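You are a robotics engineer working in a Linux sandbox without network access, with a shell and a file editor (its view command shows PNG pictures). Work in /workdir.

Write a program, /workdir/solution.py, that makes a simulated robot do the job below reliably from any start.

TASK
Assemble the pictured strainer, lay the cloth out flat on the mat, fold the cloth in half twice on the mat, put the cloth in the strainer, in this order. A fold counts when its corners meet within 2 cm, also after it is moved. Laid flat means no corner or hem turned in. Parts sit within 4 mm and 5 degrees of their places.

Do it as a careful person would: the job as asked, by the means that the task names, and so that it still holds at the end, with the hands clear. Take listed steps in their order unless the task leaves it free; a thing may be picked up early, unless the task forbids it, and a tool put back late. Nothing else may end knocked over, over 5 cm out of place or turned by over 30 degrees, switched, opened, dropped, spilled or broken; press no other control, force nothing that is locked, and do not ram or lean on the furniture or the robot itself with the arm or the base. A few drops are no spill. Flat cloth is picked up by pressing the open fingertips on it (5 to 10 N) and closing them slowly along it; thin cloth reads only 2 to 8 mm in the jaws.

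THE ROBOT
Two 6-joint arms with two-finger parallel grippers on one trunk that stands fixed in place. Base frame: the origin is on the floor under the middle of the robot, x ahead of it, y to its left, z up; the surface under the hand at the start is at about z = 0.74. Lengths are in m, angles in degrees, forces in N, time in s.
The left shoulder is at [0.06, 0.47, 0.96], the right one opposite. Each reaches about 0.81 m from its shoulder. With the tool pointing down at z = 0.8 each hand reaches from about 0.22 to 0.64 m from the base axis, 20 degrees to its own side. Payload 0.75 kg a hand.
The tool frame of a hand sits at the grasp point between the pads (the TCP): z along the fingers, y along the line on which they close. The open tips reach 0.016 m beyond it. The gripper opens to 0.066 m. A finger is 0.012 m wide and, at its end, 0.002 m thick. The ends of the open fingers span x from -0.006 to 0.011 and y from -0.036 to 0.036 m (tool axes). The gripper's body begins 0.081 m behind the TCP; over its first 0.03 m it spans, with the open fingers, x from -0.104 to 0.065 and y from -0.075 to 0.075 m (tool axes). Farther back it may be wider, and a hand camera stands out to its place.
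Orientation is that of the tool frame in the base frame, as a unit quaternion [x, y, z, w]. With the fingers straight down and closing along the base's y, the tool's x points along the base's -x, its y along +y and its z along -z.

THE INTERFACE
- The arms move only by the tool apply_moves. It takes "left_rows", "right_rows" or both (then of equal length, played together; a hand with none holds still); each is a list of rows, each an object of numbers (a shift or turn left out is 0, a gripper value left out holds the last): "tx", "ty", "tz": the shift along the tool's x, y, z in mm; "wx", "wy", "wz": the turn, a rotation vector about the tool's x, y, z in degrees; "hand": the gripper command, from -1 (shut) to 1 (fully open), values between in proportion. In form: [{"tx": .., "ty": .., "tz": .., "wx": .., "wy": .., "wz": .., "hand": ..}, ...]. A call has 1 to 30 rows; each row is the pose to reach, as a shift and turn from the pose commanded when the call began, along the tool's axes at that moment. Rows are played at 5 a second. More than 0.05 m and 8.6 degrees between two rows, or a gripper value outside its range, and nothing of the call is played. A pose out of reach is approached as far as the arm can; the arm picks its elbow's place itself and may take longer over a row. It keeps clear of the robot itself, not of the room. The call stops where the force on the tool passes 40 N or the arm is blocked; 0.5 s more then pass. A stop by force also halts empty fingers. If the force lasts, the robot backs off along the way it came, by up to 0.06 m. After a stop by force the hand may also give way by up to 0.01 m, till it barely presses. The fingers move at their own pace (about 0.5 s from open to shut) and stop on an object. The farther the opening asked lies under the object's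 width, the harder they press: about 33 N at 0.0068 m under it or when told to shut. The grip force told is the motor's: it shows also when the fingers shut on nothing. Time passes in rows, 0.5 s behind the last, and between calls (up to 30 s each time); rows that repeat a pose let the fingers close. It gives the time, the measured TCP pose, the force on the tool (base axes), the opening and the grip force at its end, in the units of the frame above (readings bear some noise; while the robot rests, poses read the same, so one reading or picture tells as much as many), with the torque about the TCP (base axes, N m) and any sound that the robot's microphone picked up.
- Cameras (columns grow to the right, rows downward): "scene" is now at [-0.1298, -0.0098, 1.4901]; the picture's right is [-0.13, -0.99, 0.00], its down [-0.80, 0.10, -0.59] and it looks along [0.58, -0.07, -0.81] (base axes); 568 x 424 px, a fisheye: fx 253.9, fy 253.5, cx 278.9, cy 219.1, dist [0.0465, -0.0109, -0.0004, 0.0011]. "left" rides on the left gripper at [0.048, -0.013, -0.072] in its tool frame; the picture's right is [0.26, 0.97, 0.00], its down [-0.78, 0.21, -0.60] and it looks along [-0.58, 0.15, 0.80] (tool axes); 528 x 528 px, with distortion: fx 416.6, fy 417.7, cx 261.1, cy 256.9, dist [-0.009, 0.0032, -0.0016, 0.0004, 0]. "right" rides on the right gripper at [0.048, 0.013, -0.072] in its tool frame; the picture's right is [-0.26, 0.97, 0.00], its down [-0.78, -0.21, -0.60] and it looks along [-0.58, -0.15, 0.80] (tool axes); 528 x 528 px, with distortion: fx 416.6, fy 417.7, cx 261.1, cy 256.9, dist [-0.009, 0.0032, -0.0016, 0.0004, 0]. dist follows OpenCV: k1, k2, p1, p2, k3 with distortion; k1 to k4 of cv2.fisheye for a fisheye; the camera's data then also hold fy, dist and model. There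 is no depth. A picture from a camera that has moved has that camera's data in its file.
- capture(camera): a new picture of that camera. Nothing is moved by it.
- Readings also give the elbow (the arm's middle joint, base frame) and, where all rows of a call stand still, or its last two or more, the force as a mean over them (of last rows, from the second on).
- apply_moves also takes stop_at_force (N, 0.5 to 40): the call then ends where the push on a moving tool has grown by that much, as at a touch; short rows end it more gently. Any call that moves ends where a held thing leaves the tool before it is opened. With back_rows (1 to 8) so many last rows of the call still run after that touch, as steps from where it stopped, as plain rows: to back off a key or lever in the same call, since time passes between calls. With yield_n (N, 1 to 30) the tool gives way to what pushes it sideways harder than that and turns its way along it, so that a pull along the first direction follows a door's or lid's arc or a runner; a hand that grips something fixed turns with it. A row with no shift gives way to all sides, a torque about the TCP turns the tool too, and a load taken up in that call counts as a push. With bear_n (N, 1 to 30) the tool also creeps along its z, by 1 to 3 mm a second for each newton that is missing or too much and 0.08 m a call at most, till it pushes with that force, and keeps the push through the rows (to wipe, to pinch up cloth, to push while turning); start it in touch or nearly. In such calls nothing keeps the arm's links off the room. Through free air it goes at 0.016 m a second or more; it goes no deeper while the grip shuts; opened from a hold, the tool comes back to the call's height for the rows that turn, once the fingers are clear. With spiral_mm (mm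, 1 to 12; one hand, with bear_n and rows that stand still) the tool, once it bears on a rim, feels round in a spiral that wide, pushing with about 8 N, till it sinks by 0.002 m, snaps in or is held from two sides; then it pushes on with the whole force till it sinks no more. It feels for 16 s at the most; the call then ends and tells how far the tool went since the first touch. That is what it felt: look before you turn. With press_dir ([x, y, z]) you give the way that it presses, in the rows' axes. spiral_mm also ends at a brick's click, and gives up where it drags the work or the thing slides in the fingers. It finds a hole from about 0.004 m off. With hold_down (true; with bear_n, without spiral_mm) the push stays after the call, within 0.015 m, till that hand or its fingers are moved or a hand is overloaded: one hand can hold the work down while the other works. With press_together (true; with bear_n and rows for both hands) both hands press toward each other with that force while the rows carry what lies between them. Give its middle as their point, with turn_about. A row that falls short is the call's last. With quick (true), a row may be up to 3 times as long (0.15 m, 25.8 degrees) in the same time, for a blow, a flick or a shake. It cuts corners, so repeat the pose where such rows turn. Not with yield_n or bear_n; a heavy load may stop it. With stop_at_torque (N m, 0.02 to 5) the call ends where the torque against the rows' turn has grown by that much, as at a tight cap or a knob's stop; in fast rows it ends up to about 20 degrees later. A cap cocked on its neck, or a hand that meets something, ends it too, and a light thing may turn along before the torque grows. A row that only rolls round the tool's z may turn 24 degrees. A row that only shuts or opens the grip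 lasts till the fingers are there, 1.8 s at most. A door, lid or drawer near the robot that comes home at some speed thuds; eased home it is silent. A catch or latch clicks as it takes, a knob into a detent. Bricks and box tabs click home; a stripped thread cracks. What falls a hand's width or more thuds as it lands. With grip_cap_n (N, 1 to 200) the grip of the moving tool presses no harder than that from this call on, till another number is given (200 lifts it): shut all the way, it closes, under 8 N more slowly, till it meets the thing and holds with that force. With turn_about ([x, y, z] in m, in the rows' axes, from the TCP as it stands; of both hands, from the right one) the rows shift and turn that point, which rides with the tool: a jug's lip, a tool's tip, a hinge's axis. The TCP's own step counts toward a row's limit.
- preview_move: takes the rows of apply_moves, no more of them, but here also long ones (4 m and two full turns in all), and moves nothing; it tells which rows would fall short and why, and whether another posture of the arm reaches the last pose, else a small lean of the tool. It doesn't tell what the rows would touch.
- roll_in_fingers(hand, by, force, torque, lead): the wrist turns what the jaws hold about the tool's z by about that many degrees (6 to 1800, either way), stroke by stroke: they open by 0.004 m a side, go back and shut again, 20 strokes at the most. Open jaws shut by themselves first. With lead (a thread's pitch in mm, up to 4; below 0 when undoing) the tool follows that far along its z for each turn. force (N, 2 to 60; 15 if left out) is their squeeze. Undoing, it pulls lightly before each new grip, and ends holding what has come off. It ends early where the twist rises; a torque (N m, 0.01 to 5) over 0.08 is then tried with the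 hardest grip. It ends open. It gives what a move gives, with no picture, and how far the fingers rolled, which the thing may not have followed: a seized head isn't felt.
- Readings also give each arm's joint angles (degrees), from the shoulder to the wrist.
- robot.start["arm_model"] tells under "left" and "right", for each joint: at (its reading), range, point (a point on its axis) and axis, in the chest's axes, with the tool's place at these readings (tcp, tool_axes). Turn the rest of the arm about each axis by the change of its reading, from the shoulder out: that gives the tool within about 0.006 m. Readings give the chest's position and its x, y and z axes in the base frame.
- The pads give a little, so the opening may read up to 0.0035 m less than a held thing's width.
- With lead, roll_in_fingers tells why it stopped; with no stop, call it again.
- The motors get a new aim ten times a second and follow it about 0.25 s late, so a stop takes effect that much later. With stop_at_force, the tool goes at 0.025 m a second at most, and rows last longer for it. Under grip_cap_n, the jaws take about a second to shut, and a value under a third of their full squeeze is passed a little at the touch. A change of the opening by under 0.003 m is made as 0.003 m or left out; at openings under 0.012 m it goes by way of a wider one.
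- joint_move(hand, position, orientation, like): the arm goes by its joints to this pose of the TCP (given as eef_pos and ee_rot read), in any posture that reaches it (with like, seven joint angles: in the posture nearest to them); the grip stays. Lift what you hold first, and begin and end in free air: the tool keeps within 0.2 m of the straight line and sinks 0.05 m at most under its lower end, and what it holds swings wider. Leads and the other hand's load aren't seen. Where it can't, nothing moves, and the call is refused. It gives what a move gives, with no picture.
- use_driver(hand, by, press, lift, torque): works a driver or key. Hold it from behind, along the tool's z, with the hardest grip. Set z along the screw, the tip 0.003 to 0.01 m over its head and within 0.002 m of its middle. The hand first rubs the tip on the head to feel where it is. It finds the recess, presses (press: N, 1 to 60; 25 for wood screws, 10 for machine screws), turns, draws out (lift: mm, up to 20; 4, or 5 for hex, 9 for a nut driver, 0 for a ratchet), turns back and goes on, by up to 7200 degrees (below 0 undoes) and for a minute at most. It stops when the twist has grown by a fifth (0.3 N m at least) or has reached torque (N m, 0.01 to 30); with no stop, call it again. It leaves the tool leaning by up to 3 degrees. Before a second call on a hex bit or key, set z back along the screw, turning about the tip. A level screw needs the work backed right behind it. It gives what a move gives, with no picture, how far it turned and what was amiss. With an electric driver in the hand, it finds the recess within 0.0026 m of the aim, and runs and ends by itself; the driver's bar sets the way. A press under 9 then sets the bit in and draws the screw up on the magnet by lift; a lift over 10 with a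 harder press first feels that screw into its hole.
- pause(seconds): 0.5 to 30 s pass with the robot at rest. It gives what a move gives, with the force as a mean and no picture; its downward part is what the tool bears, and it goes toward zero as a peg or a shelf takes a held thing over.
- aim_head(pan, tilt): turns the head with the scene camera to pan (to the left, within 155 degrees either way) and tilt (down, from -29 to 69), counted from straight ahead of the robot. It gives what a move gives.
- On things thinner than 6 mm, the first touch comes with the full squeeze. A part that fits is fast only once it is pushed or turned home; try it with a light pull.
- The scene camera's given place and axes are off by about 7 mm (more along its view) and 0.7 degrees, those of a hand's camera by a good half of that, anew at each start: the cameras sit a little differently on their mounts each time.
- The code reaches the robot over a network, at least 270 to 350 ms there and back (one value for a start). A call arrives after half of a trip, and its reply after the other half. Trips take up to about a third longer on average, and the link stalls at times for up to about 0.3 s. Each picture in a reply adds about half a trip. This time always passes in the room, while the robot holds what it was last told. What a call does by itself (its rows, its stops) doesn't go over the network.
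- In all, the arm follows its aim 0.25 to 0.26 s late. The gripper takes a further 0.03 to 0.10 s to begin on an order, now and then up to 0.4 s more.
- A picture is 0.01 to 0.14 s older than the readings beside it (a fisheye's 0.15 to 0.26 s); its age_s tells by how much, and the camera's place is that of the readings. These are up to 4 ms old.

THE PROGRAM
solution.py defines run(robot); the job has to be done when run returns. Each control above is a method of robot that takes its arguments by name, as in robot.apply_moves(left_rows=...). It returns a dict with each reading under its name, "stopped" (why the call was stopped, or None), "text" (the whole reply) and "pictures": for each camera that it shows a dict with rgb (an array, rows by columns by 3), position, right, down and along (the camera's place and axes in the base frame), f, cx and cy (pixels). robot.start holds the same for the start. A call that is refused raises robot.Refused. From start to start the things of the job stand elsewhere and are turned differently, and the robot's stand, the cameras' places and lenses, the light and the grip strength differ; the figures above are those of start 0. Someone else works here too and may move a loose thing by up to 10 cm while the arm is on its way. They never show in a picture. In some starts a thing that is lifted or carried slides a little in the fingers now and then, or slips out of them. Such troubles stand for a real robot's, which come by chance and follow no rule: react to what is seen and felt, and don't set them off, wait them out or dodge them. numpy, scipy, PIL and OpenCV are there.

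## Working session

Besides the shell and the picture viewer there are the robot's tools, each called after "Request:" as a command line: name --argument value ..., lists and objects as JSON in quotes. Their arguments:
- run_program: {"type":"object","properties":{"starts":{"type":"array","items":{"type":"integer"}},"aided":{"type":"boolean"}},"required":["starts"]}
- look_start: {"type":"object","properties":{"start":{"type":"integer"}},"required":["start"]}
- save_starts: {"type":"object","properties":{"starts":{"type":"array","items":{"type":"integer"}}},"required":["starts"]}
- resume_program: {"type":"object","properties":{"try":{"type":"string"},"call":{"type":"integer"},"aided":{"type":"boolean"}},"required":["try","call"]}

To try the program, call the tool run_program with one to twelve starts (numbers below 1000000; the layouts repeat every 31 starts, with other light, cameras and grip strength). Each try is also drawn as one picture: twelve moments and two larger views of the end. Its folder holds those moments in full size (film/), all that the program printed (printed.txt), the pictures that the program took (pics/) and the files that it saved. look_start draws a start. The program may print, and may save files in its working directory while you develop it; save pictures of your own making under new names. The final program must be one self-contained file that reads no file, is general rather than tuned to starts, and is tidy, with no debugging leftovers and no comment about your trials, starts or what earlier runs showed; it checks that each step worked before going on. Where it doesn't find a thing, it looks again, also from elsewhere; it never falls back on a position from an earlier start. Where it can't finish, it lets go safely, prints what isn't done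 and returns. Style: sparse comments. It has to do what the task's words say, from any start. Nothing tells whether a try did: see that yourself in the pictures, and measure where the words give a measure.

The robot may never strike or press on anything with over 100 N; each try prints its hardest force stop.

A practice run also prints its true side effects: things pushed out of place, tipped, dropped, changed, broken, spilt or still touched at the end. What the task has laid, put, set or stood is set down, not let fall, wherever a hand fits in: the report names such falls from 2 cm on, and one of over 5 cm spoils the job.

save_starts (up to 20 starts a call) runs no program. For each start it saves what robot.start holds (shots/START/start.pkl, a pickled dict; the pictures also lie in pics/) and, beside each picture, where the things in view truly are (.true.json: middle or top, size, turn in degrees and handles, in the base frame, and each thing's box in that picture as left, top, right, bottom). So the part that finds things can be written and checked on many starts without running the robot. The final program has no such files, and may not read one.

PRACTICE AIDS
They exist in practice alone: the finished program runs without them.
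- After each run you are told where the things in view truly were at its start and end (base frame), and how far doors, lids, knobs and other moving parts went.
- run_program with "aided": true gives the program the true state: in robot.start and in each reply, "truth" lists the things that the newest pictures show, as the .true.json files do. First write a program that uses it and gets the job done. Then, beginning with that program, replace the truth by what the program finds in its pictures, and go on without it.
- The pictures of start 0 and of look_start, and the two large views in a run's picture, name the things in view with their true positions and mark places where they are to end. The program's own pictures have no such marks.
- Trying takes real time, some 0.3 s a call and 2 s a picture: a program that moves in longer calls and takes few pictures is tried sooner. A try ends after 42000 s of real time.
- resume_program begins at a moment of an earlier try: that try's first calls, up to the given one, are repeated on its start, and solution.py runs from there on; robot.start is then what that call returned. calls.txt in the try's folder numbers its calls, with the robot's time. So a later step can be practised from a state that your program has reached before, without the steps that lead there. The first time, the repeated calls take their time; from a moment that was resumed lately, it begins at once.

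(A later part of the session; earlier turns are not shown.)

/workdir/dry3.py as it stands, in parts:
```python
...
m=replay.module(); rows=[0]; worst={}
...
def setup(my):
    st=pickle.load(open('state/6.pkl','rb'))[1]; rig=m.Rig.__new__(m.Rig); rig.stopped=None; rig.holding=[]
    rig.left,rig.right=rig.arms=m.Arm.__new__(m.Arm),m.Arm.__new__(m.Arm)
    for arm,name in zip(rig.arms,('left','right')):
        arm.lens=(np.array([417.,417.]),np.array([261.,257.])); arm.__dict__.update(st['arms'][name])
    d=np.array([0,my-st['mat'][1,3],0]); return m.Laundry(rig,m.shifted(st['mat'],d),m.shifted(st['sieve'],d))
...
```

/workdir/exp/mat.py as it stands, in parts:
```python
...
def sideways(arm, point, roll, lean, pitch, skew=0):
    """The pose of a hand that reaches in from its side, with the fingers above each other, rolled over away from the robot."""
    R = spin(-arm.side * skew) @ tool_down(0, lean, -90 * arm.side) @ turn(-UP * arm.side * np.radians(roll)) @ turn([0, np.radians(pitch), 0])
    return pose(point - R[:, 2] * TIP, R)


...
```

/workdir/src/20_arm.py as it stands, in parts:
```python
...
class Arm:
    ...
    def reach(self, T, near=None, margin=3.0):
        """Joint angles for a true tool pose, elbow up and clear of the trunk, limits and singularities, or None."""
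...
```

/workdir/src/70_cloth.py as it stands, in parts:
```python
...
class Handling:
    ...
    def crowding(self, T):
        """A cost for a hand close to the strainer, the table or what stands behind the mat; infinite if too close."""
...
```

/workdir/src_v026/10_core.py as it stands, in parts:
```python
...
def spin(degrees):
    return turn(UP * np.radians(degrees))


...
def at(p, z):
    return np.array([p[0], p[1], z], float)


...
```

```bash
cd /workdir && cat src/85_dbg.py | sed -n 1,208p
```

```text
# ---- debugging (development builds only)
import pickle, time, os, traceback, gc, ctypes
LIBC = ctypes.CDLL(None); LIBC.mallopt(-3, 131072); LIBC.mallopt(-1, 131072); LIBC.mallopt(-8, 1)
DBG = dict(hems=0, limit=1e9, calls=[], notes=[], t=0.0, truth={}, n=0, pics=0, file=None, draw=os.environ.get('DRAW'))
np.set_printoptions(suppress=True, precision=4, linewidth=200)


def dbg(*a):
    if DBG['file'] is None:
        DBG['file'] = open(os.environ.get('DBGLOG', 'dbg.txt'), 'w')
    print(f"[{DBG['n']} {DBG['t']:.0f}s p{DBG['pics']}]", *[np.round(x, 4) if isinstance(x, (float, np.ndarray)) else x for x in a], file=DBG['file'], flush=True)


def note(tag, **k):
    DBG['notes'].append((tag, DBG['n'], k))


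def dbg_view(view):
    view.index = DBG['pics']
    note('view', index=view.index, T=view.T, arm=view.arm.name if view.arm else None, cloth=DBG['truth'].get('cloth'))


def dbg_play(rig, paths, forces, last):
    if rig.stopped:
        dbg('STOPPED', rig.stopped)
    for arm in paths:
        if last:
            note('play', arm=arm.name, goal=arm.goal, q=arm.q, aim=arm.aim, way=arm.way, bias=arm.bias, n=len(paths[arm]), force=(forces or {}).get(arm), T=arm.tool(), G=arm.tool(arm.goal), width=arm.width)


def dbg_fit(pairs, T, seen, agree):
    if DBG['draw']:
        ims = {}
        for (shape, view), e in zip(pairs, seen):
            k = 3 if view.fisheye else 1.5
            if view not in ims:
                ims[view] = cv2.resize(np.ascontiguousarray(view.raw[..., ::-1]), None, fx=k, fy=k, interpolation=cv2.INTER_CUBIC)
            for pts, col in ((shape.outline(view, T)[1], (255, 0, 0)), (e[1], (0, 0, 255))):
                for u in pts:
                    cv2.circle(ims[view], tuple(int(x) for x in np.clip(((u + .5) * k - .5) * 8, -9999, 99999)), 9, col, -1, cv2.LINE_AA, 3)
        DBG['fits'] = DBG.get('fits', 0) + 1
        for view, im in ims.items():
            cv2.putText(im, f'{agree:.2f}', (5, 40), 0, 0.8, (0, 255, 255), 2)
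            cv2.imwrite(f"{DBG['draw']}/fit_{DBG['fits']:03d}_{view.index:03d}.png", im)


def mm(d):
    return np.round(np.asarray(d) * ([1000] * 3 + [57.3] * 3)[:np.shape(d)[-1]], 1)


def dbg_image(name, im):
    if DBG['draw']:
        cv2.imwrite(f"{DBG['draw']}/{name}_{DBG['pics']:03d}.png", im)


def truth(name):
    return DBG['truth'].get(name)


class Recorder:
    def __init__(s, robot):
        s.robot, s.start, s.Refused = robot, robot.start, robot.Refused
        s.keep(robot.start)

    def keep(s, r):
        DBG['t'] = r.get('time_s', DBG['t'])
        names = {t['name'] for t in r.get('truth') or []}
        for n in names:
            DBG['truth'][n] = [t for t in r['truth'] if t['name'] == n]

    def __getattr__(s, name):
        def call(**k):
            try:
                r = getattr(s.robot, name)(**k)
            except s.Refused as e:
                DBG['calls'].append((name, k, str(e))); dbg('REFUSED', name, e)
                raise
            if name == 'capture':
                gc.collect(); LIBC.malloc_trim(0)
            DBG['n'] += 1; DBG["pics"] += len(r.get("pictures", {})); s.keep(r)
            DBG['calls'].append((name, k, {a: (b if a != 'pictures' else {c: {x: y for x, y in p.items() if x != 'rgb'} for c, p in b.items()}) for a, b in r.items()}))
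            if 'sound' in r['text'] or 'heard' in r['text']:
                dbg('SOUND', [l for l in r['text'].split('\n') if 'sound' in l or 'heard' in l])
            return r
        return call


def recorded(fn):
    def run(robot):
        t0 = time.process_time()
        try:
            fn(Recorder(robot))
        except BaseException:
            dbg(traceback.format_exc())
            raise
        finally:
            dbg('cpu', time.process_time() - t0)
            if not os.environ.get('DBGLOG'):
                pickle.dump((robot.start, DBG['calls'], DBG['notes']), open('log.pkl', 'wb'))
    return run



def last_force(arm):
    return [c for c in DBG['calls'] if not isinstance(c[2], str)][-1][2].get(arm.name + '_ft_force')


def dbg_sight(s):
    note('sight', views=[v.index for v in s.views], centre=s.plan.points[s.plan.shape[0] // 2, s.plan.shape[1] // 2], cloth=DBG['truth'].get('cloth'))
    if DBG['draw']:
        ims = []
        for v in s.views:
            rgb, seen = s.plan.map(v, v.rgb)
            im = np.ascontiguousarray(np.uint8(np.clip(rgb * seen[..., None], 0, 255))[..., ::-1])
            c = np.round(s.plan.cell(s.outline)).astype(int)
            im[c[:, 0], c[:, 1]] = (255, 0, 0)
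            ims.append(im[::-1, ::-1])
        cv2.imwrite(f"{DBG['draw']}/sight_{DBG['pics']:03d}.png", np.hstack(ims))


SIGS = {0: (.275, .09, 1.066), 1: (.363, .208, 1.044), 2: (.418, .251, .985), 3: (.281, .069, 1.068), 4: (.328, .13, .984), 5: (.343, .087, 1.006), 6: (.333, .12, 1.039), 7: (.328, .132, 1.026), 8: (.275, .091, 1.062), 9: (.324, .144, 1.061), 10: (.336, .111, 1.033), 11: (.355, .221, 1.027), 12: (.374, .239, .985), 13: (.322, .146, 1.0), 14: (.321, .15, 1.04), 15: (.261, .126, 1.073)}


def which(robot):
    return min(SIGS, key=lambda s: norm(np.array(SIGS[s]) - robot.start['left_eef_pos']))


def true_corners(mat):
    c = np.array(truth('cloth')[0]['own_corners'])
    return apply(mat, c - truth('mat')[0]['top'])


def show(tag, mat):
    c = true_corners(mat)
    dbg(tag, 'open', truth('cloth')[0]['lies_open'], 'top', truth('cloth')[0]['top_z'], np.round((c - [0, mat[1, 3], MAT_TOP]) * 1000).astype(int).tolist(),
        'sides', np.round(norm(c - np.roll(c, -1, 0)) * 1000).astype(int))
    return c


def restore(robot):
    import zlib, base64
    states = pickle.loads(zlib.decompress(base64.b64decode(STATES)))
    st = states[min(states, key=lambda k: abs(k - robot.start['time_s']))] if robot.start['time_s'] else states[-1 - which(robot)]
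    rig = Rig.__new__(Rig)
    rig.robot, rig.stopped, rig.holding = robot, None, []
    rig.left, rig.right = rig.arms = Arm.__new__(Arm), Arm.__new__(Arm)
    rig.scene_error, rig.scene_balance = st['scene']
    for arm, name in zip(rig.arms, ('left', 'right')):
        arm.lens = (np.array([417., 417.]), np.array([261., 257.]))
        arm.__dict__.update(st['arms'][name])
    rig.rest(0.5)
    for arm in rig.arms:
        arm.goal, arm.lost = arm.q, True
    DBG['truth'] = {**st['truth'], **DBG['truth']}
    dbg('restored', st['start'])
    note('cal', mat=st['mat'], cams={a.name: (a.balance, a.fingers) for a in rig.arms} | {'scene': (rig.scene_balance, None)}, true_mat=np.array(truth('mat')[0]['top']))
    return rig, st['mat'], st['sieve']



def dbg_cloth(tag, work, pairs=None):
    if not truth('cloth'):
        return
    c = true_corners(work.mat)
    DBG['corners'] = c
    if pairs is None:
        return show(tag, work.mat)
    dbg(tag, 'open', truth('cloth')[0]['lies_open'], 'gaps', [(mm(c[a] - c[b]).round().astype(int).tolist(), int(round((c[a, 2] - MAT_TOP) * 1000))) for a, b in pairs],
        'most', int(1000 * norm(c[:, None] - c[None]).max()), mm(c - [0, work.mat[1, 3], MAT_TOP]).round().astype(int).tolist())


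def dbg_ids(work, p, count=1):
    return np.argsort(norm(true_corners(work.mat)[:, :2] - p[:2]))[:count].tolist() if truth('cloth') else [0] * count


def dbg_off(work, p):
    return int(1000 * norm(true_corners(work.mat)[:, :2] - p[:2]).min()) if truth('cloth') else -1


def dbg_widths(work):
    return [round(arm.width * 1000, 1) for arm in work.rig.arms]


class Overtime(Exception):
    pass


def dbg_time():
    if DBG['t'] > DBG['limit']:
        raise Overtime


def dbg_pairs(work, crease, closing):
    """Each corner on one side of the crease with the corner nearest to its mirror image."""
    if not truth('cloth'):
        return []
    c, n = true_corners(work.mat), toward(closing)
    side = (c - crease) @ n
    order = np.argsort(side)
    mirror = c - 2 * side[:, None] * n
    a, b = order[:2]; p, q = order[2:]
    return [(a, p), (b, q)] if norm(mirror[a] - c[p]) + norm(mirror[b] - c[q]) < norm(mirror[a] - c[q]) + norm(mirror[b] - c[p]) else [(a, q), (b, p)]


def dbg_flat(work):
    c = true_corners(work.mat)
    return truth('cloth')[0]['lies_open'] >= 0.94 and norm(c - np.roll(c, -1, 0)).min() > 0.244 and np.ptp(norm(c - np.roll(c, -1, 0))) < 0.025
```

```bash
cd /workdir && sed -n 1,60p src/40_parts.py && cat > an44.py <<'EOF'
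from dry3 import *
import itertools
def marks(run): return [(i,z,0.066) for i,z in ((-run,0.06),(-run,0.004),(0,0.001),(0.02,0.003))]+[(0.02,0.003+0.01*s,0.066*(1-s)) for s in (0.5,1)]
def test(w,arm,rim,lean,skew,run=0.015):
    across=m.spin(-arm.side*skew)@[0,-arm.side*np.cos(np.radians(lean)),np.sin(np.radians(lean))]
    poses=[m.sideways(arm,m.at(rim,m.TABLE+z)-[0,arm.side*i,0]+(o/2+0.002)*across,0,lean,0,skew) for i,z,o in marks(run)]
    r=all(arm.reach(T,margin=2) is not None for T in poses); c=max(w.crowding(T) for T in poses)
    return ('R' if r else '-')+'%3.1f'%c
for my in (-0.05,0.1):
    w=setup(my)
    for arm,dys,skews in ((w.rig.right,(-0.095,-0.08),(-20,-10,0,10,20,30,45)),(w.rig.left,(0.18,0.075),(-30,-20,-10,0,10))):
      for dy in dys:
        print('my',my,arm.name,'rim',dy,'skews',skews)
        for lean in (55,50,45,40,35,30)[:6 if arm.side<0 else 3]:
            print('  ',lean,' '.join(test(w,arm,m.at([0.267,my+dy],0),lean,k) for k in skews))
w=setup(0.05); arm=w.rig.right
for dy in (-0.095,-0.08,-0.06):
  print('landing',dy)
  for lean in (50,45,40,35,30,25):
    print('  ',lean,' '.join(('R' if all(arm.reach(T,margin=2) is not None for T in P) else '-')+'%3.1f'%max(w.crowding(T) for T in P) for k in (-30,-20,-10,0,10,20) for P in [[m.sideways(arm,np.array([0.485,0.05+dy+i,z]),180,lean,0,k) for i,z in ((0.02,0.76),(-0.004,0.768))]]))
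EOF
python3 an44.py
```

```text
# ---------------------------------------------------------------- the parts of the strainer

def mirrored(*boxes):
    """The boxes and their mirror images in y."""
    return list(boxes) + [[(a[0], -b[1], a[2]), (b[0], -a[1], b[2])] for a, b in boxes]


def frame(outer, inner, low, high):
    return mirrored([(-outer, inner, low), (outer, outer, high)]) + [
        [(inner, -outer, low), (outer, outer, high)], [(-outer, -outer, low), (-inner, outer, high)]]


def off_notches(p):
    return (np.abs(p[:, :2]).min(1) < 100) & ((np.abs(p[:, 0]) > 100) | (np.abs(wrap(p[:, 0], 75)) > 13))


def lit_blue(view):
    return blueness(view) + view.light


def lit_wood(view):
    return 0.5 * woodiness(view) + view.light


# Each part's origin is in the middle of its underside. Rails and notches run along y.
DISH = Shape(frame(120, 113, 0, 50), blueness)
DISH_RIM = Shape([[(-120, -120, 47.5), (120, 120, 48)], [(-118, -118, 48), (118, 118, 50)]], lit_blue, off_notches)
RAIL = Shape([[(-8, -136, 8), (8, 136, 24)]] + mirrored([(-8, 122, 0), (8, 136, 8)], [(-8, 110, 24), (8, 136, 34)]), woodiness)
SIEVE = Shape(frame(108, 101, 0, 36), woodiness, lambda p: (np.abs(p[:, :2]).max(1) > 107) & ((p[:, 2] > 1) | off_notches(p)))
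SIEVE_RIM = Shape(frame(108, 101, 35.5, 36), lit_wood, lambda p: (p[:, 2] > 35.9) & (np.abs(p[:, :2]).max(1) < 102))
RAIL_SEATS = [pose([x, 0, 0.034]) for x in (-0.075, 0, 0.075)]
SIEVE_SEAT = pose([0, 0, 0.051])
MESH_HEIGHT = 0.011
ASKEW = np.r_[0.01, 0.01, 0.01, np.radians([8, 8, 4])]


def dish_in(views, centre, half_x, half_y):
    plan = Plan(at(centre, TABLE + 0.04), half_x, half_y, 0.004)
    image = cv2.morphologyEx(hull(plan, views, blueness), cv2.MORPH_CLOSE, disc(5))
    bands = [(1, 0, 116, 0, 116), (-0.4, 128, 148, 0, 116), (-0.4, 0, 116, 128, 148)]
    return best_pose(plan, *search(plan, image, bands, range(-42, 45, 3)))


def find_dish(rig, rails):
    """The dish's pose, and a picture from above it. The rails are those seated on it."""
    for tilt in (45, 52):
        rig.take(rig.robot.aim_head(pan=0, tilt=tilt))
        T, score = dish_in([rig.look()], [0.48, -0.2], 0.26, 0.5)
        if score > 0.3:
            views = rig.look_at(rig.right, at(T[:3, 3], 0.79), 0, -18, 0.37, -0.2)
            guesses = [shifted(T, [dx, 0, 0]) for dx in ((0, -0.03, 0.03, -0.06, 0.06) if rails else (0,))]
            T, agree = max((fit([DISH_RIM], views, S, ON_TABLE, (0.02, 0.01, 0.004, 0.002), [(RAIL, S @ seat) for seat in rails])
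                            for S in guesses), key=lambda found: found[1])
            dbg('dish', score, agree, T[:3, 3], heading(T[:, 0]), truth('stoneware dish'))  # DBG
            if agree > 0.4:
                return T, views
            rig.park(rig.right)
    raise Failed('the dish was not found')
my -0.05 right rim -0.095 skews (-20, -10, 0, 10, 20, 30, 45)
   55 -inf -inf Rinf Rinf Rinf Rinf Rinf
   50 -inf -inf Rinf Rinf Rinf Rinf Rinf
   45 -0.8 -0.9 Rinf Rinf Rinf Rinf Rinf
   40 -0.0 -inf Rinf Rinf Rinf Rinf Rinf
   35 -0.0 R0.3 R0.3 Rinf R0.9 Rinf Rinf
   30 -0.0 R0.0 R0.0 R0.6 R0.0 R0.0 R0.4
my -0.05 right rim -0.08 skews (-20, -10, 0, 10, 20, 30, 45)
   55 -inf -inf Rinf Rinf Rinf Rinf Rinf
   50 -inf -0.6 Rinf Rinf Rinf Rinf Rinf
   45 -0.1 -0.6 R0.6 R0.8 Rinf Rinf Rinf
   40 -0.0 -0.0 R0.0 R0.7 R0.8 R0.5 Rinf
   35 -0.0 R0.0 R0.0 R0.2 R0.0 R0.0 R0.0
   30 -0.0 R0.0 R0.0 R0.0 R0.0 R0.0 R0.0
my -0.05 left rim 0.18 skews (-30, -20, -10, 0, 10)
   55 -0.8 -0.8 -0.8 -0.8 R0.8
   50 -0.3 -0.3 -0.3 R0.3 R0.3
   45 -0.1 -0.1 -0.1 R0.1 R0.1
my -0.05 left rim 0.075 skews (-30, -20, -10, 0, 10)
   55 -0.8 -0.8 -0.8 -0.8 R0.8
   50 -0.3 -0.3 -0.3 R0.3 R0.3
   45 -0.1 -0.1 -0.1 R0.1 R0.1
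my 0.1 right rim -0.095 skews (-20, -10, 0, 10, 20, 30, 45)
   55 -inf -inf Rinf Rinf Rinf Rinf Rinf
   50 -inf -inf Rinf Rinf Rinf Rinf Rinf
   45 -0.8 -0.9 Rinf Rinf Rinf Rinf Rinf
   40 -0.0 Rinf Rinf Rinf Rinf Rinf Rinf
   35 -0.0 R0.3 R0.3 Rinf R0.9 Rinf Rinf
   30 R0.0 R0.0 R0.0 R0.6 R0.0 R0.0 R0.4
my 0.1 right rim -0.08 skews (-20, -10, 0, 10, 20, 30, 45)
   55 -inf -inf Rinf Rinf Rinf Rinf Rinf
   50 -inf -0.6 Rinf Rinf Rinf Rinf Rinf
   45 -0.1 -0.6 R0.6 R0.8 Rinf Rinf Rinf
   40 -0.0 R0.0 R0.0 R0.7 R0.8 R0.5 Rinf
   35 -0.0 R0.0 R0.0 R0.2 R0.0 R0.0 R0.0
   30 R0.0 R0.0 R0.0 R0.0 R0.0 R0.0 R0.0
my 0.1 left rim 0.18 skews (-30, -20, -10, 0, 10)
   55 -0.8 -0.8 R0.8 R0.8 R0.8
   50 -0.3 -0.3 R0.3 R0.3 R0.3
   45 -0.1 -0.1 R0.1 R0.1 R0.1
my 0.1 left rim 0.075 skews (-30, -20, -10, 0, 10)
   55 -0.8 -0.8 -0.8 R0.8 R0.8
   50 -0.3 -0.3 -0.3 R0.3 R0.3
   45 -0.1 -0.1 -0.1 R0.1 R0.1
landing -0.095
   50 Rinf Rinf Rinf Rinf Rinf Rinf
   45 Rinf Rinf Rinf Rinf Rinf Rinf
   40 Rinf -inf -inf -inf -inf Rinf
   35 Rinf Rinf Rinf -inf -inf -inf
   30 Rinf Rinf Rinf Rinf -inf -inf
   25 R0.8 Rinf Rinf R0.5 Rinf -inf
landing -0.08
   50 Rinf Rinf Rinf Rinf Rinf Rinf
   45 -inf -inf -inf Rinf Rinf Rinf
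   40 Rinf Rinf -inf -inf -inf -inf
   35 R0.7 Rinf Rinf Rinf -inf -inf
   30 R0.2 R0.9 Rinf Rinf Rinf -0.9
   25 R0.0 R0.0 R0.1 R0.1 R0.1 -0.0
landing -0.06
   50 R0.7 Rinf Rinf Rinf Rinf -inf
   45 -0.4 -inf -inf -inf -inf -inf
   40 R0.1 Rinf Rinf -inf -inf -inf
   35 R0.0 Rinf R0.5 R0.2 -0.8 -inf
   30 R0.0 R0.4 R0.1 R0.0 R0.2 -0.4
   25 R0.0 R0.0 R0.0 R0.0 R0.0 -0.0
```

```bash
cd /workdir && ls && wc -l src/*.py exp/mat.py exp/e13.py && cat exp/mat.py
```

```text
an1.py
an10.py
an11.py
an12.py
an13.py
an14.py
an15.py
an16.py
an17.py
an18.py
an19.py
an2.py
an20.py
an21.py
an22.py
an23.py
an24.py
an25.py
an26.py
an27.py
an28.py
an29.py
an3.py
an30.py
an31.py
an32.py
an4.py
an40.py
an41.py
an42.py
an43.py
an44.py
an5.py
an6.py
an7.py
an8.py
an9.py
ba.py
build.py
calls.py
cv1.py
draw
dry.py
dry2.py
dry3.py
dry4.py
dry5.py
dry6.py
dry7.py
ds.py
exp
fit1.py
fit2.py
geo.py
kin.py
mkset.py
mont.py
pics
pp.py
pv.py
replay.py
rr.sh
runs
set
shots
show_truth.py
snap.py
solution.py
sp.py
src
src_v008
src_v009
src_v018
src_v019
src_v020
src_v022
src_v023
src_v024
src_v025
src_v026
start0
state
sumr.py
sv.py
t1.py
t10.py
t2.py
t3.py
t4.py
t5.py
t6.py
t7.py
t8.py
t9.py
t_rails.py
v
x_base.py
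zc.py
   219 src/10_core.py
   143 src/15_shapes.py
   373 src/20_arm.py
   135 src/30_calibration.py
   132 src/40_parts.py
   345 src/50_assembly.py
   173 src/60_cloth_vision.py
   292 src/70_cloth.py
   335 src/75_steps.py
   208 src/85_dbg.py
   293 exp/mat.py
   104 exp/e13.py
  2752 total


def zlog(work, tag):
    """Held pair, free pair (top minus bottom), held minus free, and the corner hand from both."""
    if not truth('cloth'):
        return
    c = true_corners(work.mat); DBG['corners'] = c
    (hb, ht), (fb, ft), arm = DBG['zed']
    i = lambda v: mm(v).round().astype(int).tolist()
    held, free = (c[hb] + c[ht]) / 2, (c[fb] + c[ft]) / 2
    dbg('Z', tag, 'held', i(c[ht] - c[hb]), 'free', i(c[ft] - c[fb]), 'h-f', i(held - free), 'h-tip', i(held - tips(arm.tool())),
        'f', i(free - [0, 0, MAT_TOP]), 'z', i(c[[fb, ft, ht, hb], 2][:3] - MAT_TOP) + i(c[[hb], 2] - MAT_TOP), 'most', int(1000 * norm(c[:, None] - c[None]).max()), dbg_widths(work))


def fold_once(self, sight):
    rig, V = self.rig, VARIANT
    quad = sight.rectangle()[0]
    ends = (quad[0] + quad[3]) / 2, (quad[1] + quad[2]) / 2
    along = unit(ends[0] - ends[1])
    pinches = {arm: Pinch(end - along * arm.side * 0.025, heading(along) + 90, 0.04) for arm, end in zip(rig.arms, ends)}
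    half = norm(ends[0] - ends[1]) / 2 - 0.025
    crease = np.clip(self.middle[1] - 0.06, -0.07, 0.02)
    self.folded = at([self.edge - V['overhang'] + SIDE / 2, crease + SIDE / 4], MAT_TOP)
    first, last = min(crease + 0.12, 0.07), crease + PLEAT
    x = 0.025 - V['overhang']
    marks = [(90, 0.062, 0, 0.16), (90, -0.038, 0, 0.145), (90, -0.038, 0, 0.085)] + [
        [(75, -0.011, 0, 0.085), (55, 0.009, 0.15, 0.07), (35, 0.014, 0.4, 0.05), (15, x + 0.007, 0.7, 0.03), (3, x, 0.9, 0.02), (3, x, 1, 0.013)],
        [(90, 0.054, 0, 0.085), (75, 0.094, 0, 0.05), (50, 0.094, 0.2, 0.03), (25, 0.054, 0.55, 0.022), (7, x + 0.007, 0.9, 0.018), (3, x, 1, 0.013)]][V['turn']]
    path = [np.array([self.edge + x, first + (last - first) * share, TABLE + z]) + toward(way) * half for way, x, share, z in marks]
    swings = wrap(90 - heading(along)) + np.array(marks)[:, 0] - 90
    return self.fold(self.hang_job(pinches, path, toward(-90), swings), 'sweep')


ATTITUDES = np.array(list(itertools.product(range(10, 61, 5), range(-20, 41, 5), range(-30, 41, 5))), float)


def sideways(arm, point, roll, lean, pitch, skew=0):
    """The pose of a hand that reaches in from its side, with the fingers above each other, rolled over away from the robot."""
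    R = spin(-arm.side * skew) @ tool_down(0, lean, -90 * arm.side) @ turn(-UP * arm.side * np.radians(roll)) @ turn([0, np.radians(pitch), 0])
    return pose(point - R[:, 2] * TIP, R)


def side_route(self, arm, points, rolls, leans, skews, joints):
    poses, before = [], np.array([leans[0], 0, skews[0]])
    for point, roll, lean, skew in zip(points, rolls, leans, skews):
        costs = np.abs(ATTITUDES - [lean, 0, skew]).sum(1) + ((ATTITUDES - before) ** 2).sum(1) / 25
        for before in ATTITUDES[np.argsort(costs)[:700]]:
            T = sideways(arm, point, roll, *before)
            q = arm.reach(T, margin=2) if self.crowding(T) < 0.7 else None
            if q is not None and q[4] > 0.3 and np.abs(q - joints).max() < 1.3:
                break
        else:
            dbg('no side pose', arm.name, point, roll)
            raise Failed('the hands do not reach across the cloth')
        dbg('side', arm.name, point, int(roll), before, np.degrees(q).round()) if os.environ.get('LEGS') else None
        poses, joints = poses + [T], q
    return poses


def creep(self, routes, step, **options):
    """Follow the routes in short moves, taking out after each what the joints have lagged."""
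    paths = self.lines(routes, step)
    for i in range(len(next(iter(paths.values())))):
        if not self.play(part(paths, i, i + 1), **options):
            return False
        dbg('creep', [(mm(difference(arm.tool(), arm.tool(arm.goal)))[:3].tolist(), round(1000 * (lower_tip(arm) - TABLE), 1)) for arm in paths])
        for arm in paths:
            arm.bias = arm.bias + 0.7 * np.clip(arm.goal - arm.q, -0.02, 0.02)
    return True


def lower_tip(arm):
    return apply(arm.tool(), [[0, y * (arm.width / 2 + 0.002), TIP] for y in (1, -1)])[:, 2].min()


Rig.creep = creep
BITE = 0.02


def clamp_job(self, arm, rim):
    """Poses and openings that slide the lower finger along the mat's edge under the cloth's rim, and bring the other down on it."""
    V = VARIANT
    marks = [(inward, z, FULL_OPEN) for inward, z in ((-0.04, 0.13), (-0.036, 0.008), (-0.02, 0.0025), (-0.008, V['clear']), (0.006, V['clear']), (BITE, 0.003))] + [
        (BITE, 0.003 + 0.01 * s, FULL_OPEN * (1 - s)) for s in (0.25, 0.5, 0.7, 0.85, 1)]
    for lean, skew in itertools.product((55, 50, 45, 40), (0, 5, 10, 15, 20, 25)):
        across = spin(-arm.side * skew) @ [0, -arm.side * np.cos(np.radians(lean)), np.sin(np.radians(lean))]
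        poses = [sideways(arm, at(rim, TABLE + z) - [0, arm.side * inward, 0] + (opening / 2 + 0.002) * across, 0, lean, 0, skew) for inward, z, opening in marks]
        if all(arm.reach(T, margin=2) is not None and self.crowding(T) < 0.9 for T in poses):
            dbg('clamp', arm.name, lean, skew, tips(poses[-1]))
            return poses, [mark[2] for mark in marks], lean, skew
    raise Failed('the hands do not reach the mat\'s edge')


def clamp(self, jobs):
    rig, V, arms = self.rig, VARIANT, list(jobs)
    poses = {arm: job[0] for arm, job in jobs.items()}

    def log(tag, i):
        dbg(tag, [(mm(difference(arm.tool(), poses[arm][i]))[:3].tolist(), last_force(arm)) for arm in arms]); zlog(self, tag)
        rig.look(arms[0])

    if len(arms) == 1:
        rig.park(rig.other(*arms))
    rig.go({arm: route[0] for arm, route in poses.items()})
    for lift in (0, 0.001, 0.002):
        rig.follow(part(poses, 1, 2), 0.02)
        rig.settle(arms, 0.0015, 0.7, 2)
        if rig.creep({arm: [shifted(T, UP * lift) for T in route[2:6]] for arm, route in poses.items()}, 0.0075):
            break
    log('under', 5)
    paths = rig.lines(part(poses, 6), 0.05)
    rig.play(paths, {arm: np.interp(np.linspace(0, 1, len(path)), np.linspace(0, 1, 5), jobs[arm][1][6:]) for arm, path in paths.items()})
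    rig.holding += arms
    log('clamped', -1)
    return self.has_cloth()


def unclamp(self, routes):
    rig = self.rig
    rig.holding = []
    paths = rig.lines(part(routes, 0, 1), 0.003)
    rig.play(paths, {arm: np.linspace(0, 0.016, len(path) + 1)[1:] for arm, path in paths.items()})
    zlog(self, 'opened')
    rig.follow(part(routes, 1, 2), 0.008)
    zlog(self, 'left'); rig.look(list(routes)[0])
    rig.follow(part(routes, 2), 0.018)
    zlog(self, 'released')


def fold_again(self, sight):
    rig, V = self.rig, VARIANT
    quad = sight.quad()
    hem, crease, far_crease, far_hem = quad
    sides = {rig.left: (hem, far_hem), rig.right: (crease, far_crease)}
    if truth('cloth'):
        c = true_corners(self.mat)
        DBG['zed'] = [sorted(dbg_ids(self, p, 2), key=lambda i: c[i, 2]) for p in (hem, far_hem)] + [rig.left]
        DBG['pairs'] = []
        dbg('seen off', mm(c[DBG['zed'][0]] - hem).round().tolist(), mm(c[DBG['zed'][1]] - far_hem).round().tolist(), 'quad', mm(quad)[:, :2].round().tolist())
    zlog(self, 'before')
    x = self.middle[0] - MAT_HALF - 0.01
    if not x - 0.04 < hem[0] < x:
        raise Failed('the strip does not overhang')
    jobs, routes = {}, {}
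    for arm, (near, far) in sides.items():
        along = unit(far - near)
        jobs[arm] = poses, _, lean, skew = self.clamp_job(arm, near + along * (x - near[0]))
        first = tips(poses[-1])
        last = at(first + along * ((far + near - 2 * first) @ along + V['bias']), MAT_TOP + V['high']) + [0, arm.side * V['wider'], 0]
        s = np.array([0.08, 0.18, 0.3, 0.42, 0.54, 0.66, 0.78, 0.9, 1])
        points = first + (last - first) * s[:, None] + np.sin(np.pi * s)[:, None] * [0, 0, V['apex']]
        rolls, leans = 180 * (s + 0.08 * np.sin(2 * np.pi * s)), 60 + 0 * s
        leans[-2:] = 55, 50
        away = points[-1] + [(0, arm.side * y, z) for y, z in ((-0.003, 0.005), (BITE + 0.004, 0.006), (BITE + 0.01, 0.03), (BITE + 0.01, 0.07), (BITE + 0.01, 0.11))]
        rolls, leans = np.r_[rolls, rolls[-1] * np.array([1, 1, 0.9, 0.8, 0.7])], np.r_[leans, 50, 50, 45, 40, 35]
        routes[arm] = self.side_route(arm, np.r_[points, away], rolls, leans, np.r_[skew + (V['skew'] - skew) * s, [V['skew']] * 5], arm.reach(poses[-1], margin=0))
    if not self.clamp(jobs):
        return False
    cuts = 0, 4, 9
    for a, b in zip(cuts, cuts[1:]):
        rig.follow(part(routes, a, b), 0.014)
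        zlog(self, f'leg{b}')
        if not self.has_cloth():
            return False
    rig.settle(rig.arms, 0.002, 1, 2)
    zlog(self, 'laid'); rig.look(rig.left)
    self.unclamp(part(routes, -5))
    return True


def pat(self, sight, corner):
    """Press the stack of corners down."""
    quad = sight.quad()
    outward = unit(quad[corner] - quad.mean(0))
    done = self.smooth({self.rig.left: Pinch(quad[corner] - outward * 0.02, heading(outward), 0, slack=90, press=5)}, 0.013)
    zlog(self, 'patted')
    return done


def slide_job(self, arm, spot, place, swing, yaw):
    poses, cost, lean, joints = [], 0, 0, None
    for share in np.linspace(0, 1, 9):
        p = at(spot + (place - spot) * min(1, 1.6 * share), MAT_TOP + 0.006)
        for lean in sorted(range(-28, 29, 4), key=lambda a: abs(a) + 0.5 * abs(a - lean)):
            R = tool_down(yaw + swing * share, lean)
            T = pose(p + UP * 0.006 * abs(R[2, 0]) - R[:, 2] * TIP, R)
            q = arm.reach(T, margin=3)
            if q is not None and (joints is None or np.abs(q - joints).max() < 1) and self.crowding(T) < 0.5:
                break
        else:
            return np.inf, arm, None
        poses, cost, joints = poses + [T], cost + abs(lean), q
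    return cost, arm, poses


def slide(self, spot, place, swing):
    """Press the open fingertips on the folded cloth, and draw it to the place, turning it by swing."""
    rig, V = self.rig, VARIANT
    for cost, arm, poses in sorted((self.slide_job(arm, spot, place, swing, yaw) for arm in rig.arms for yaw in range(0, 360, 20)), key=lambda job: job[0]):
        if cost == np.inf:
            raise Failed('the hands do not reach across the cloth')
        above = self.way_up({arm: poses[0]})
        if above and self.way_up({arm: poses[-1]}):
            break
    dbg('slide', arm.name, cost, spot, place, swing)
    rig.park(rig.other(arm))
    rig.go({arm: above[arm][-1]})
    rig.move(arm, above[arm][0], shifted(poses[0], UP * 0.016), step=0.025)
    rig.settle([arm], 0.002, 1, 2)
    rig.move(arm, poses[0], step=0.006, force=-V['drag'] * UP)
    dbg('pressed', mm(difference(arm.tool(), poses[0]))[:3].tolist(), last_force(arm)); zlog(self, 'D pressed')
    for i in (1, 3, 5, 7):
        way = unit(at(tips(poses[i + 1]) - tips(poses[i - 1]), 0)) * (i < 6)
        if not rig.move(arm, *poses[i:i + 2], step=0.008, force=V['drag'] * (0.4 * way - UP)):
            break
        dbg('drawn', mm(difference(arm.tool(), poses[i + 1]))[:3].tolist(), round(np.degrees(difference(arm.tool(), poses[i + 1])[5])), last_force(arm)); zlog(self, f'D {i}')
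    rig.move(arm, shifted(arm.tool(), UP * 0.002), shifted(arm.tool(), UP * 0.02), step=0.01)
    self.withdraw([arm])
    zlog(self, 'D done')
    return True


def bring(self, sight, corner, way, place):
    quad = sight.quad()
    swing = wrap(way - heading(quad[corner] - quad.mean(0)))
    return self.slide(quad.mean(0), place, swing + 360 * (swing < -150))


def stow_clamped(self, sight, place):
    rig, V, arm = self.rig, VARIANT, self.rig.right
    quad, way = sight.quad(), toward(-135)
    near, far = quad[1], quad[2]
    x = self.middle[0] - MAT_HALF - 0.01
    dbg('overhang', near[0] - x)
    job = self.clamp_job(arm, near + unit(far - near) * (x - near[0]))
    first, T = tips(job[0][-1]), job[0][-1]
    path = landing(place + way * 0.068 + UP * 0.016, way, 0.165)
    route = [first + [0.005, 0.005, 0.03], first + [0.03, 0.03, 0.12], at(first + [0.06, 0.04, 0], path[0][2]), path[0] + UP * 0.02] + path[1:]
    route += [path[-1] + (0, y, z) for y, z in ((0.002, 0.004), (-BITE - 0.002, 0.016), (-BITE - 0.008, 0.04), (-BITE - 0.008, 0.11))]
    legs = self.plan({arm: T}, {arm: route}, None, np.cross(toward(90), UP) * V['carry'])[1]
    if not legs:
        raise Failed('no plan')
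    routes = {arm: [leg[arm] for leg in legs]}
    dbg('leans', [int(norm(upright(T)[0])) for T in routes[arm]])
    zlog(self, 'S before')
    if not self.clamp({arm: job}):
        return False
    rig.follow(part(routes, 0, 4), 0.018)
    rig.rest(0.8)
    zlog(self, 'S hung'); rig.look()
    if not self.has_cloth():
        return False
    rig.follow(part(routes, 4, -4), 0.016)
    zlog(self, 'S laid')
    self.unclamp(part(routes, -4))
    return True


def stow(self, sight, place, corner):
    rig, V = self.rig, VARIANT
    quad, way = sight.quad(), toward(V['way'])
    outward = unit(quad[corner] - quad.mean(0))
    tip = quad.mean(0) + outward * ((sight.outline - quad.mean(0)) @ outward).max()
    style = V['stow']
    if style == 'pleat':
        pinch, inset, options = Pinch(tip - outward * 0.052, heading(outward), 0.066, press=10), 0.085, dict(opening=0.06)
    else:
        inset = V['inset']
        pinch, options = Pinch(tip - outward * inset, heading(outward) + 90, 0.066, press=8), dict(opening=0.05)
    first, *path = landing(place + way * (0.095 - inset) + UP * 0.011, way, 0.19 - inset)
    dbg('stow', place, style, inset)
    cost, pinches, poses, routes, turns, way = self.hang_job({rig.right: pinch}, [first + UP * 0.025] + path, way, wrap(heading(way) - heading(outward)))
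    if cost == np.inf:
        raise Failed('no plan')
    zlog(self, 'S before')
    if not self.pinch(pinches, poses, least=0.002, tries=2):
        return False
    zlog(self, 'S gathered'); rig.look(rig.right)
    if not (self.carry(part(routes, 0, 2), step=0.018) and self.carry(part(routes, 2, 5), part(turns, 2, 5), step=0.018)):
        return False
    rig.rest(0.5)
    zlog(self, 'S hung'); rig.look()
    if not self.carry(part(routes, 5), step=0.018):
        return False
    zlog(self, 'S laid')
    self.release(**options)
    zlog(self, 'S released')
    return True


for f in (fold_once, fold_again, side_route, clamp_job, clamp, unclamp, stow, pat, slide_job, slide, bring, stow_clamped):
    setattr(Laundry, f.__name__, f)
VARIANT.update(overhang=-0.01, turn=0, clear=0.0008, skew=5, bias=-0.007, wider=0.005, high=0.016, apex=0.095, stow='pleat', drag=4, carry=40)
```

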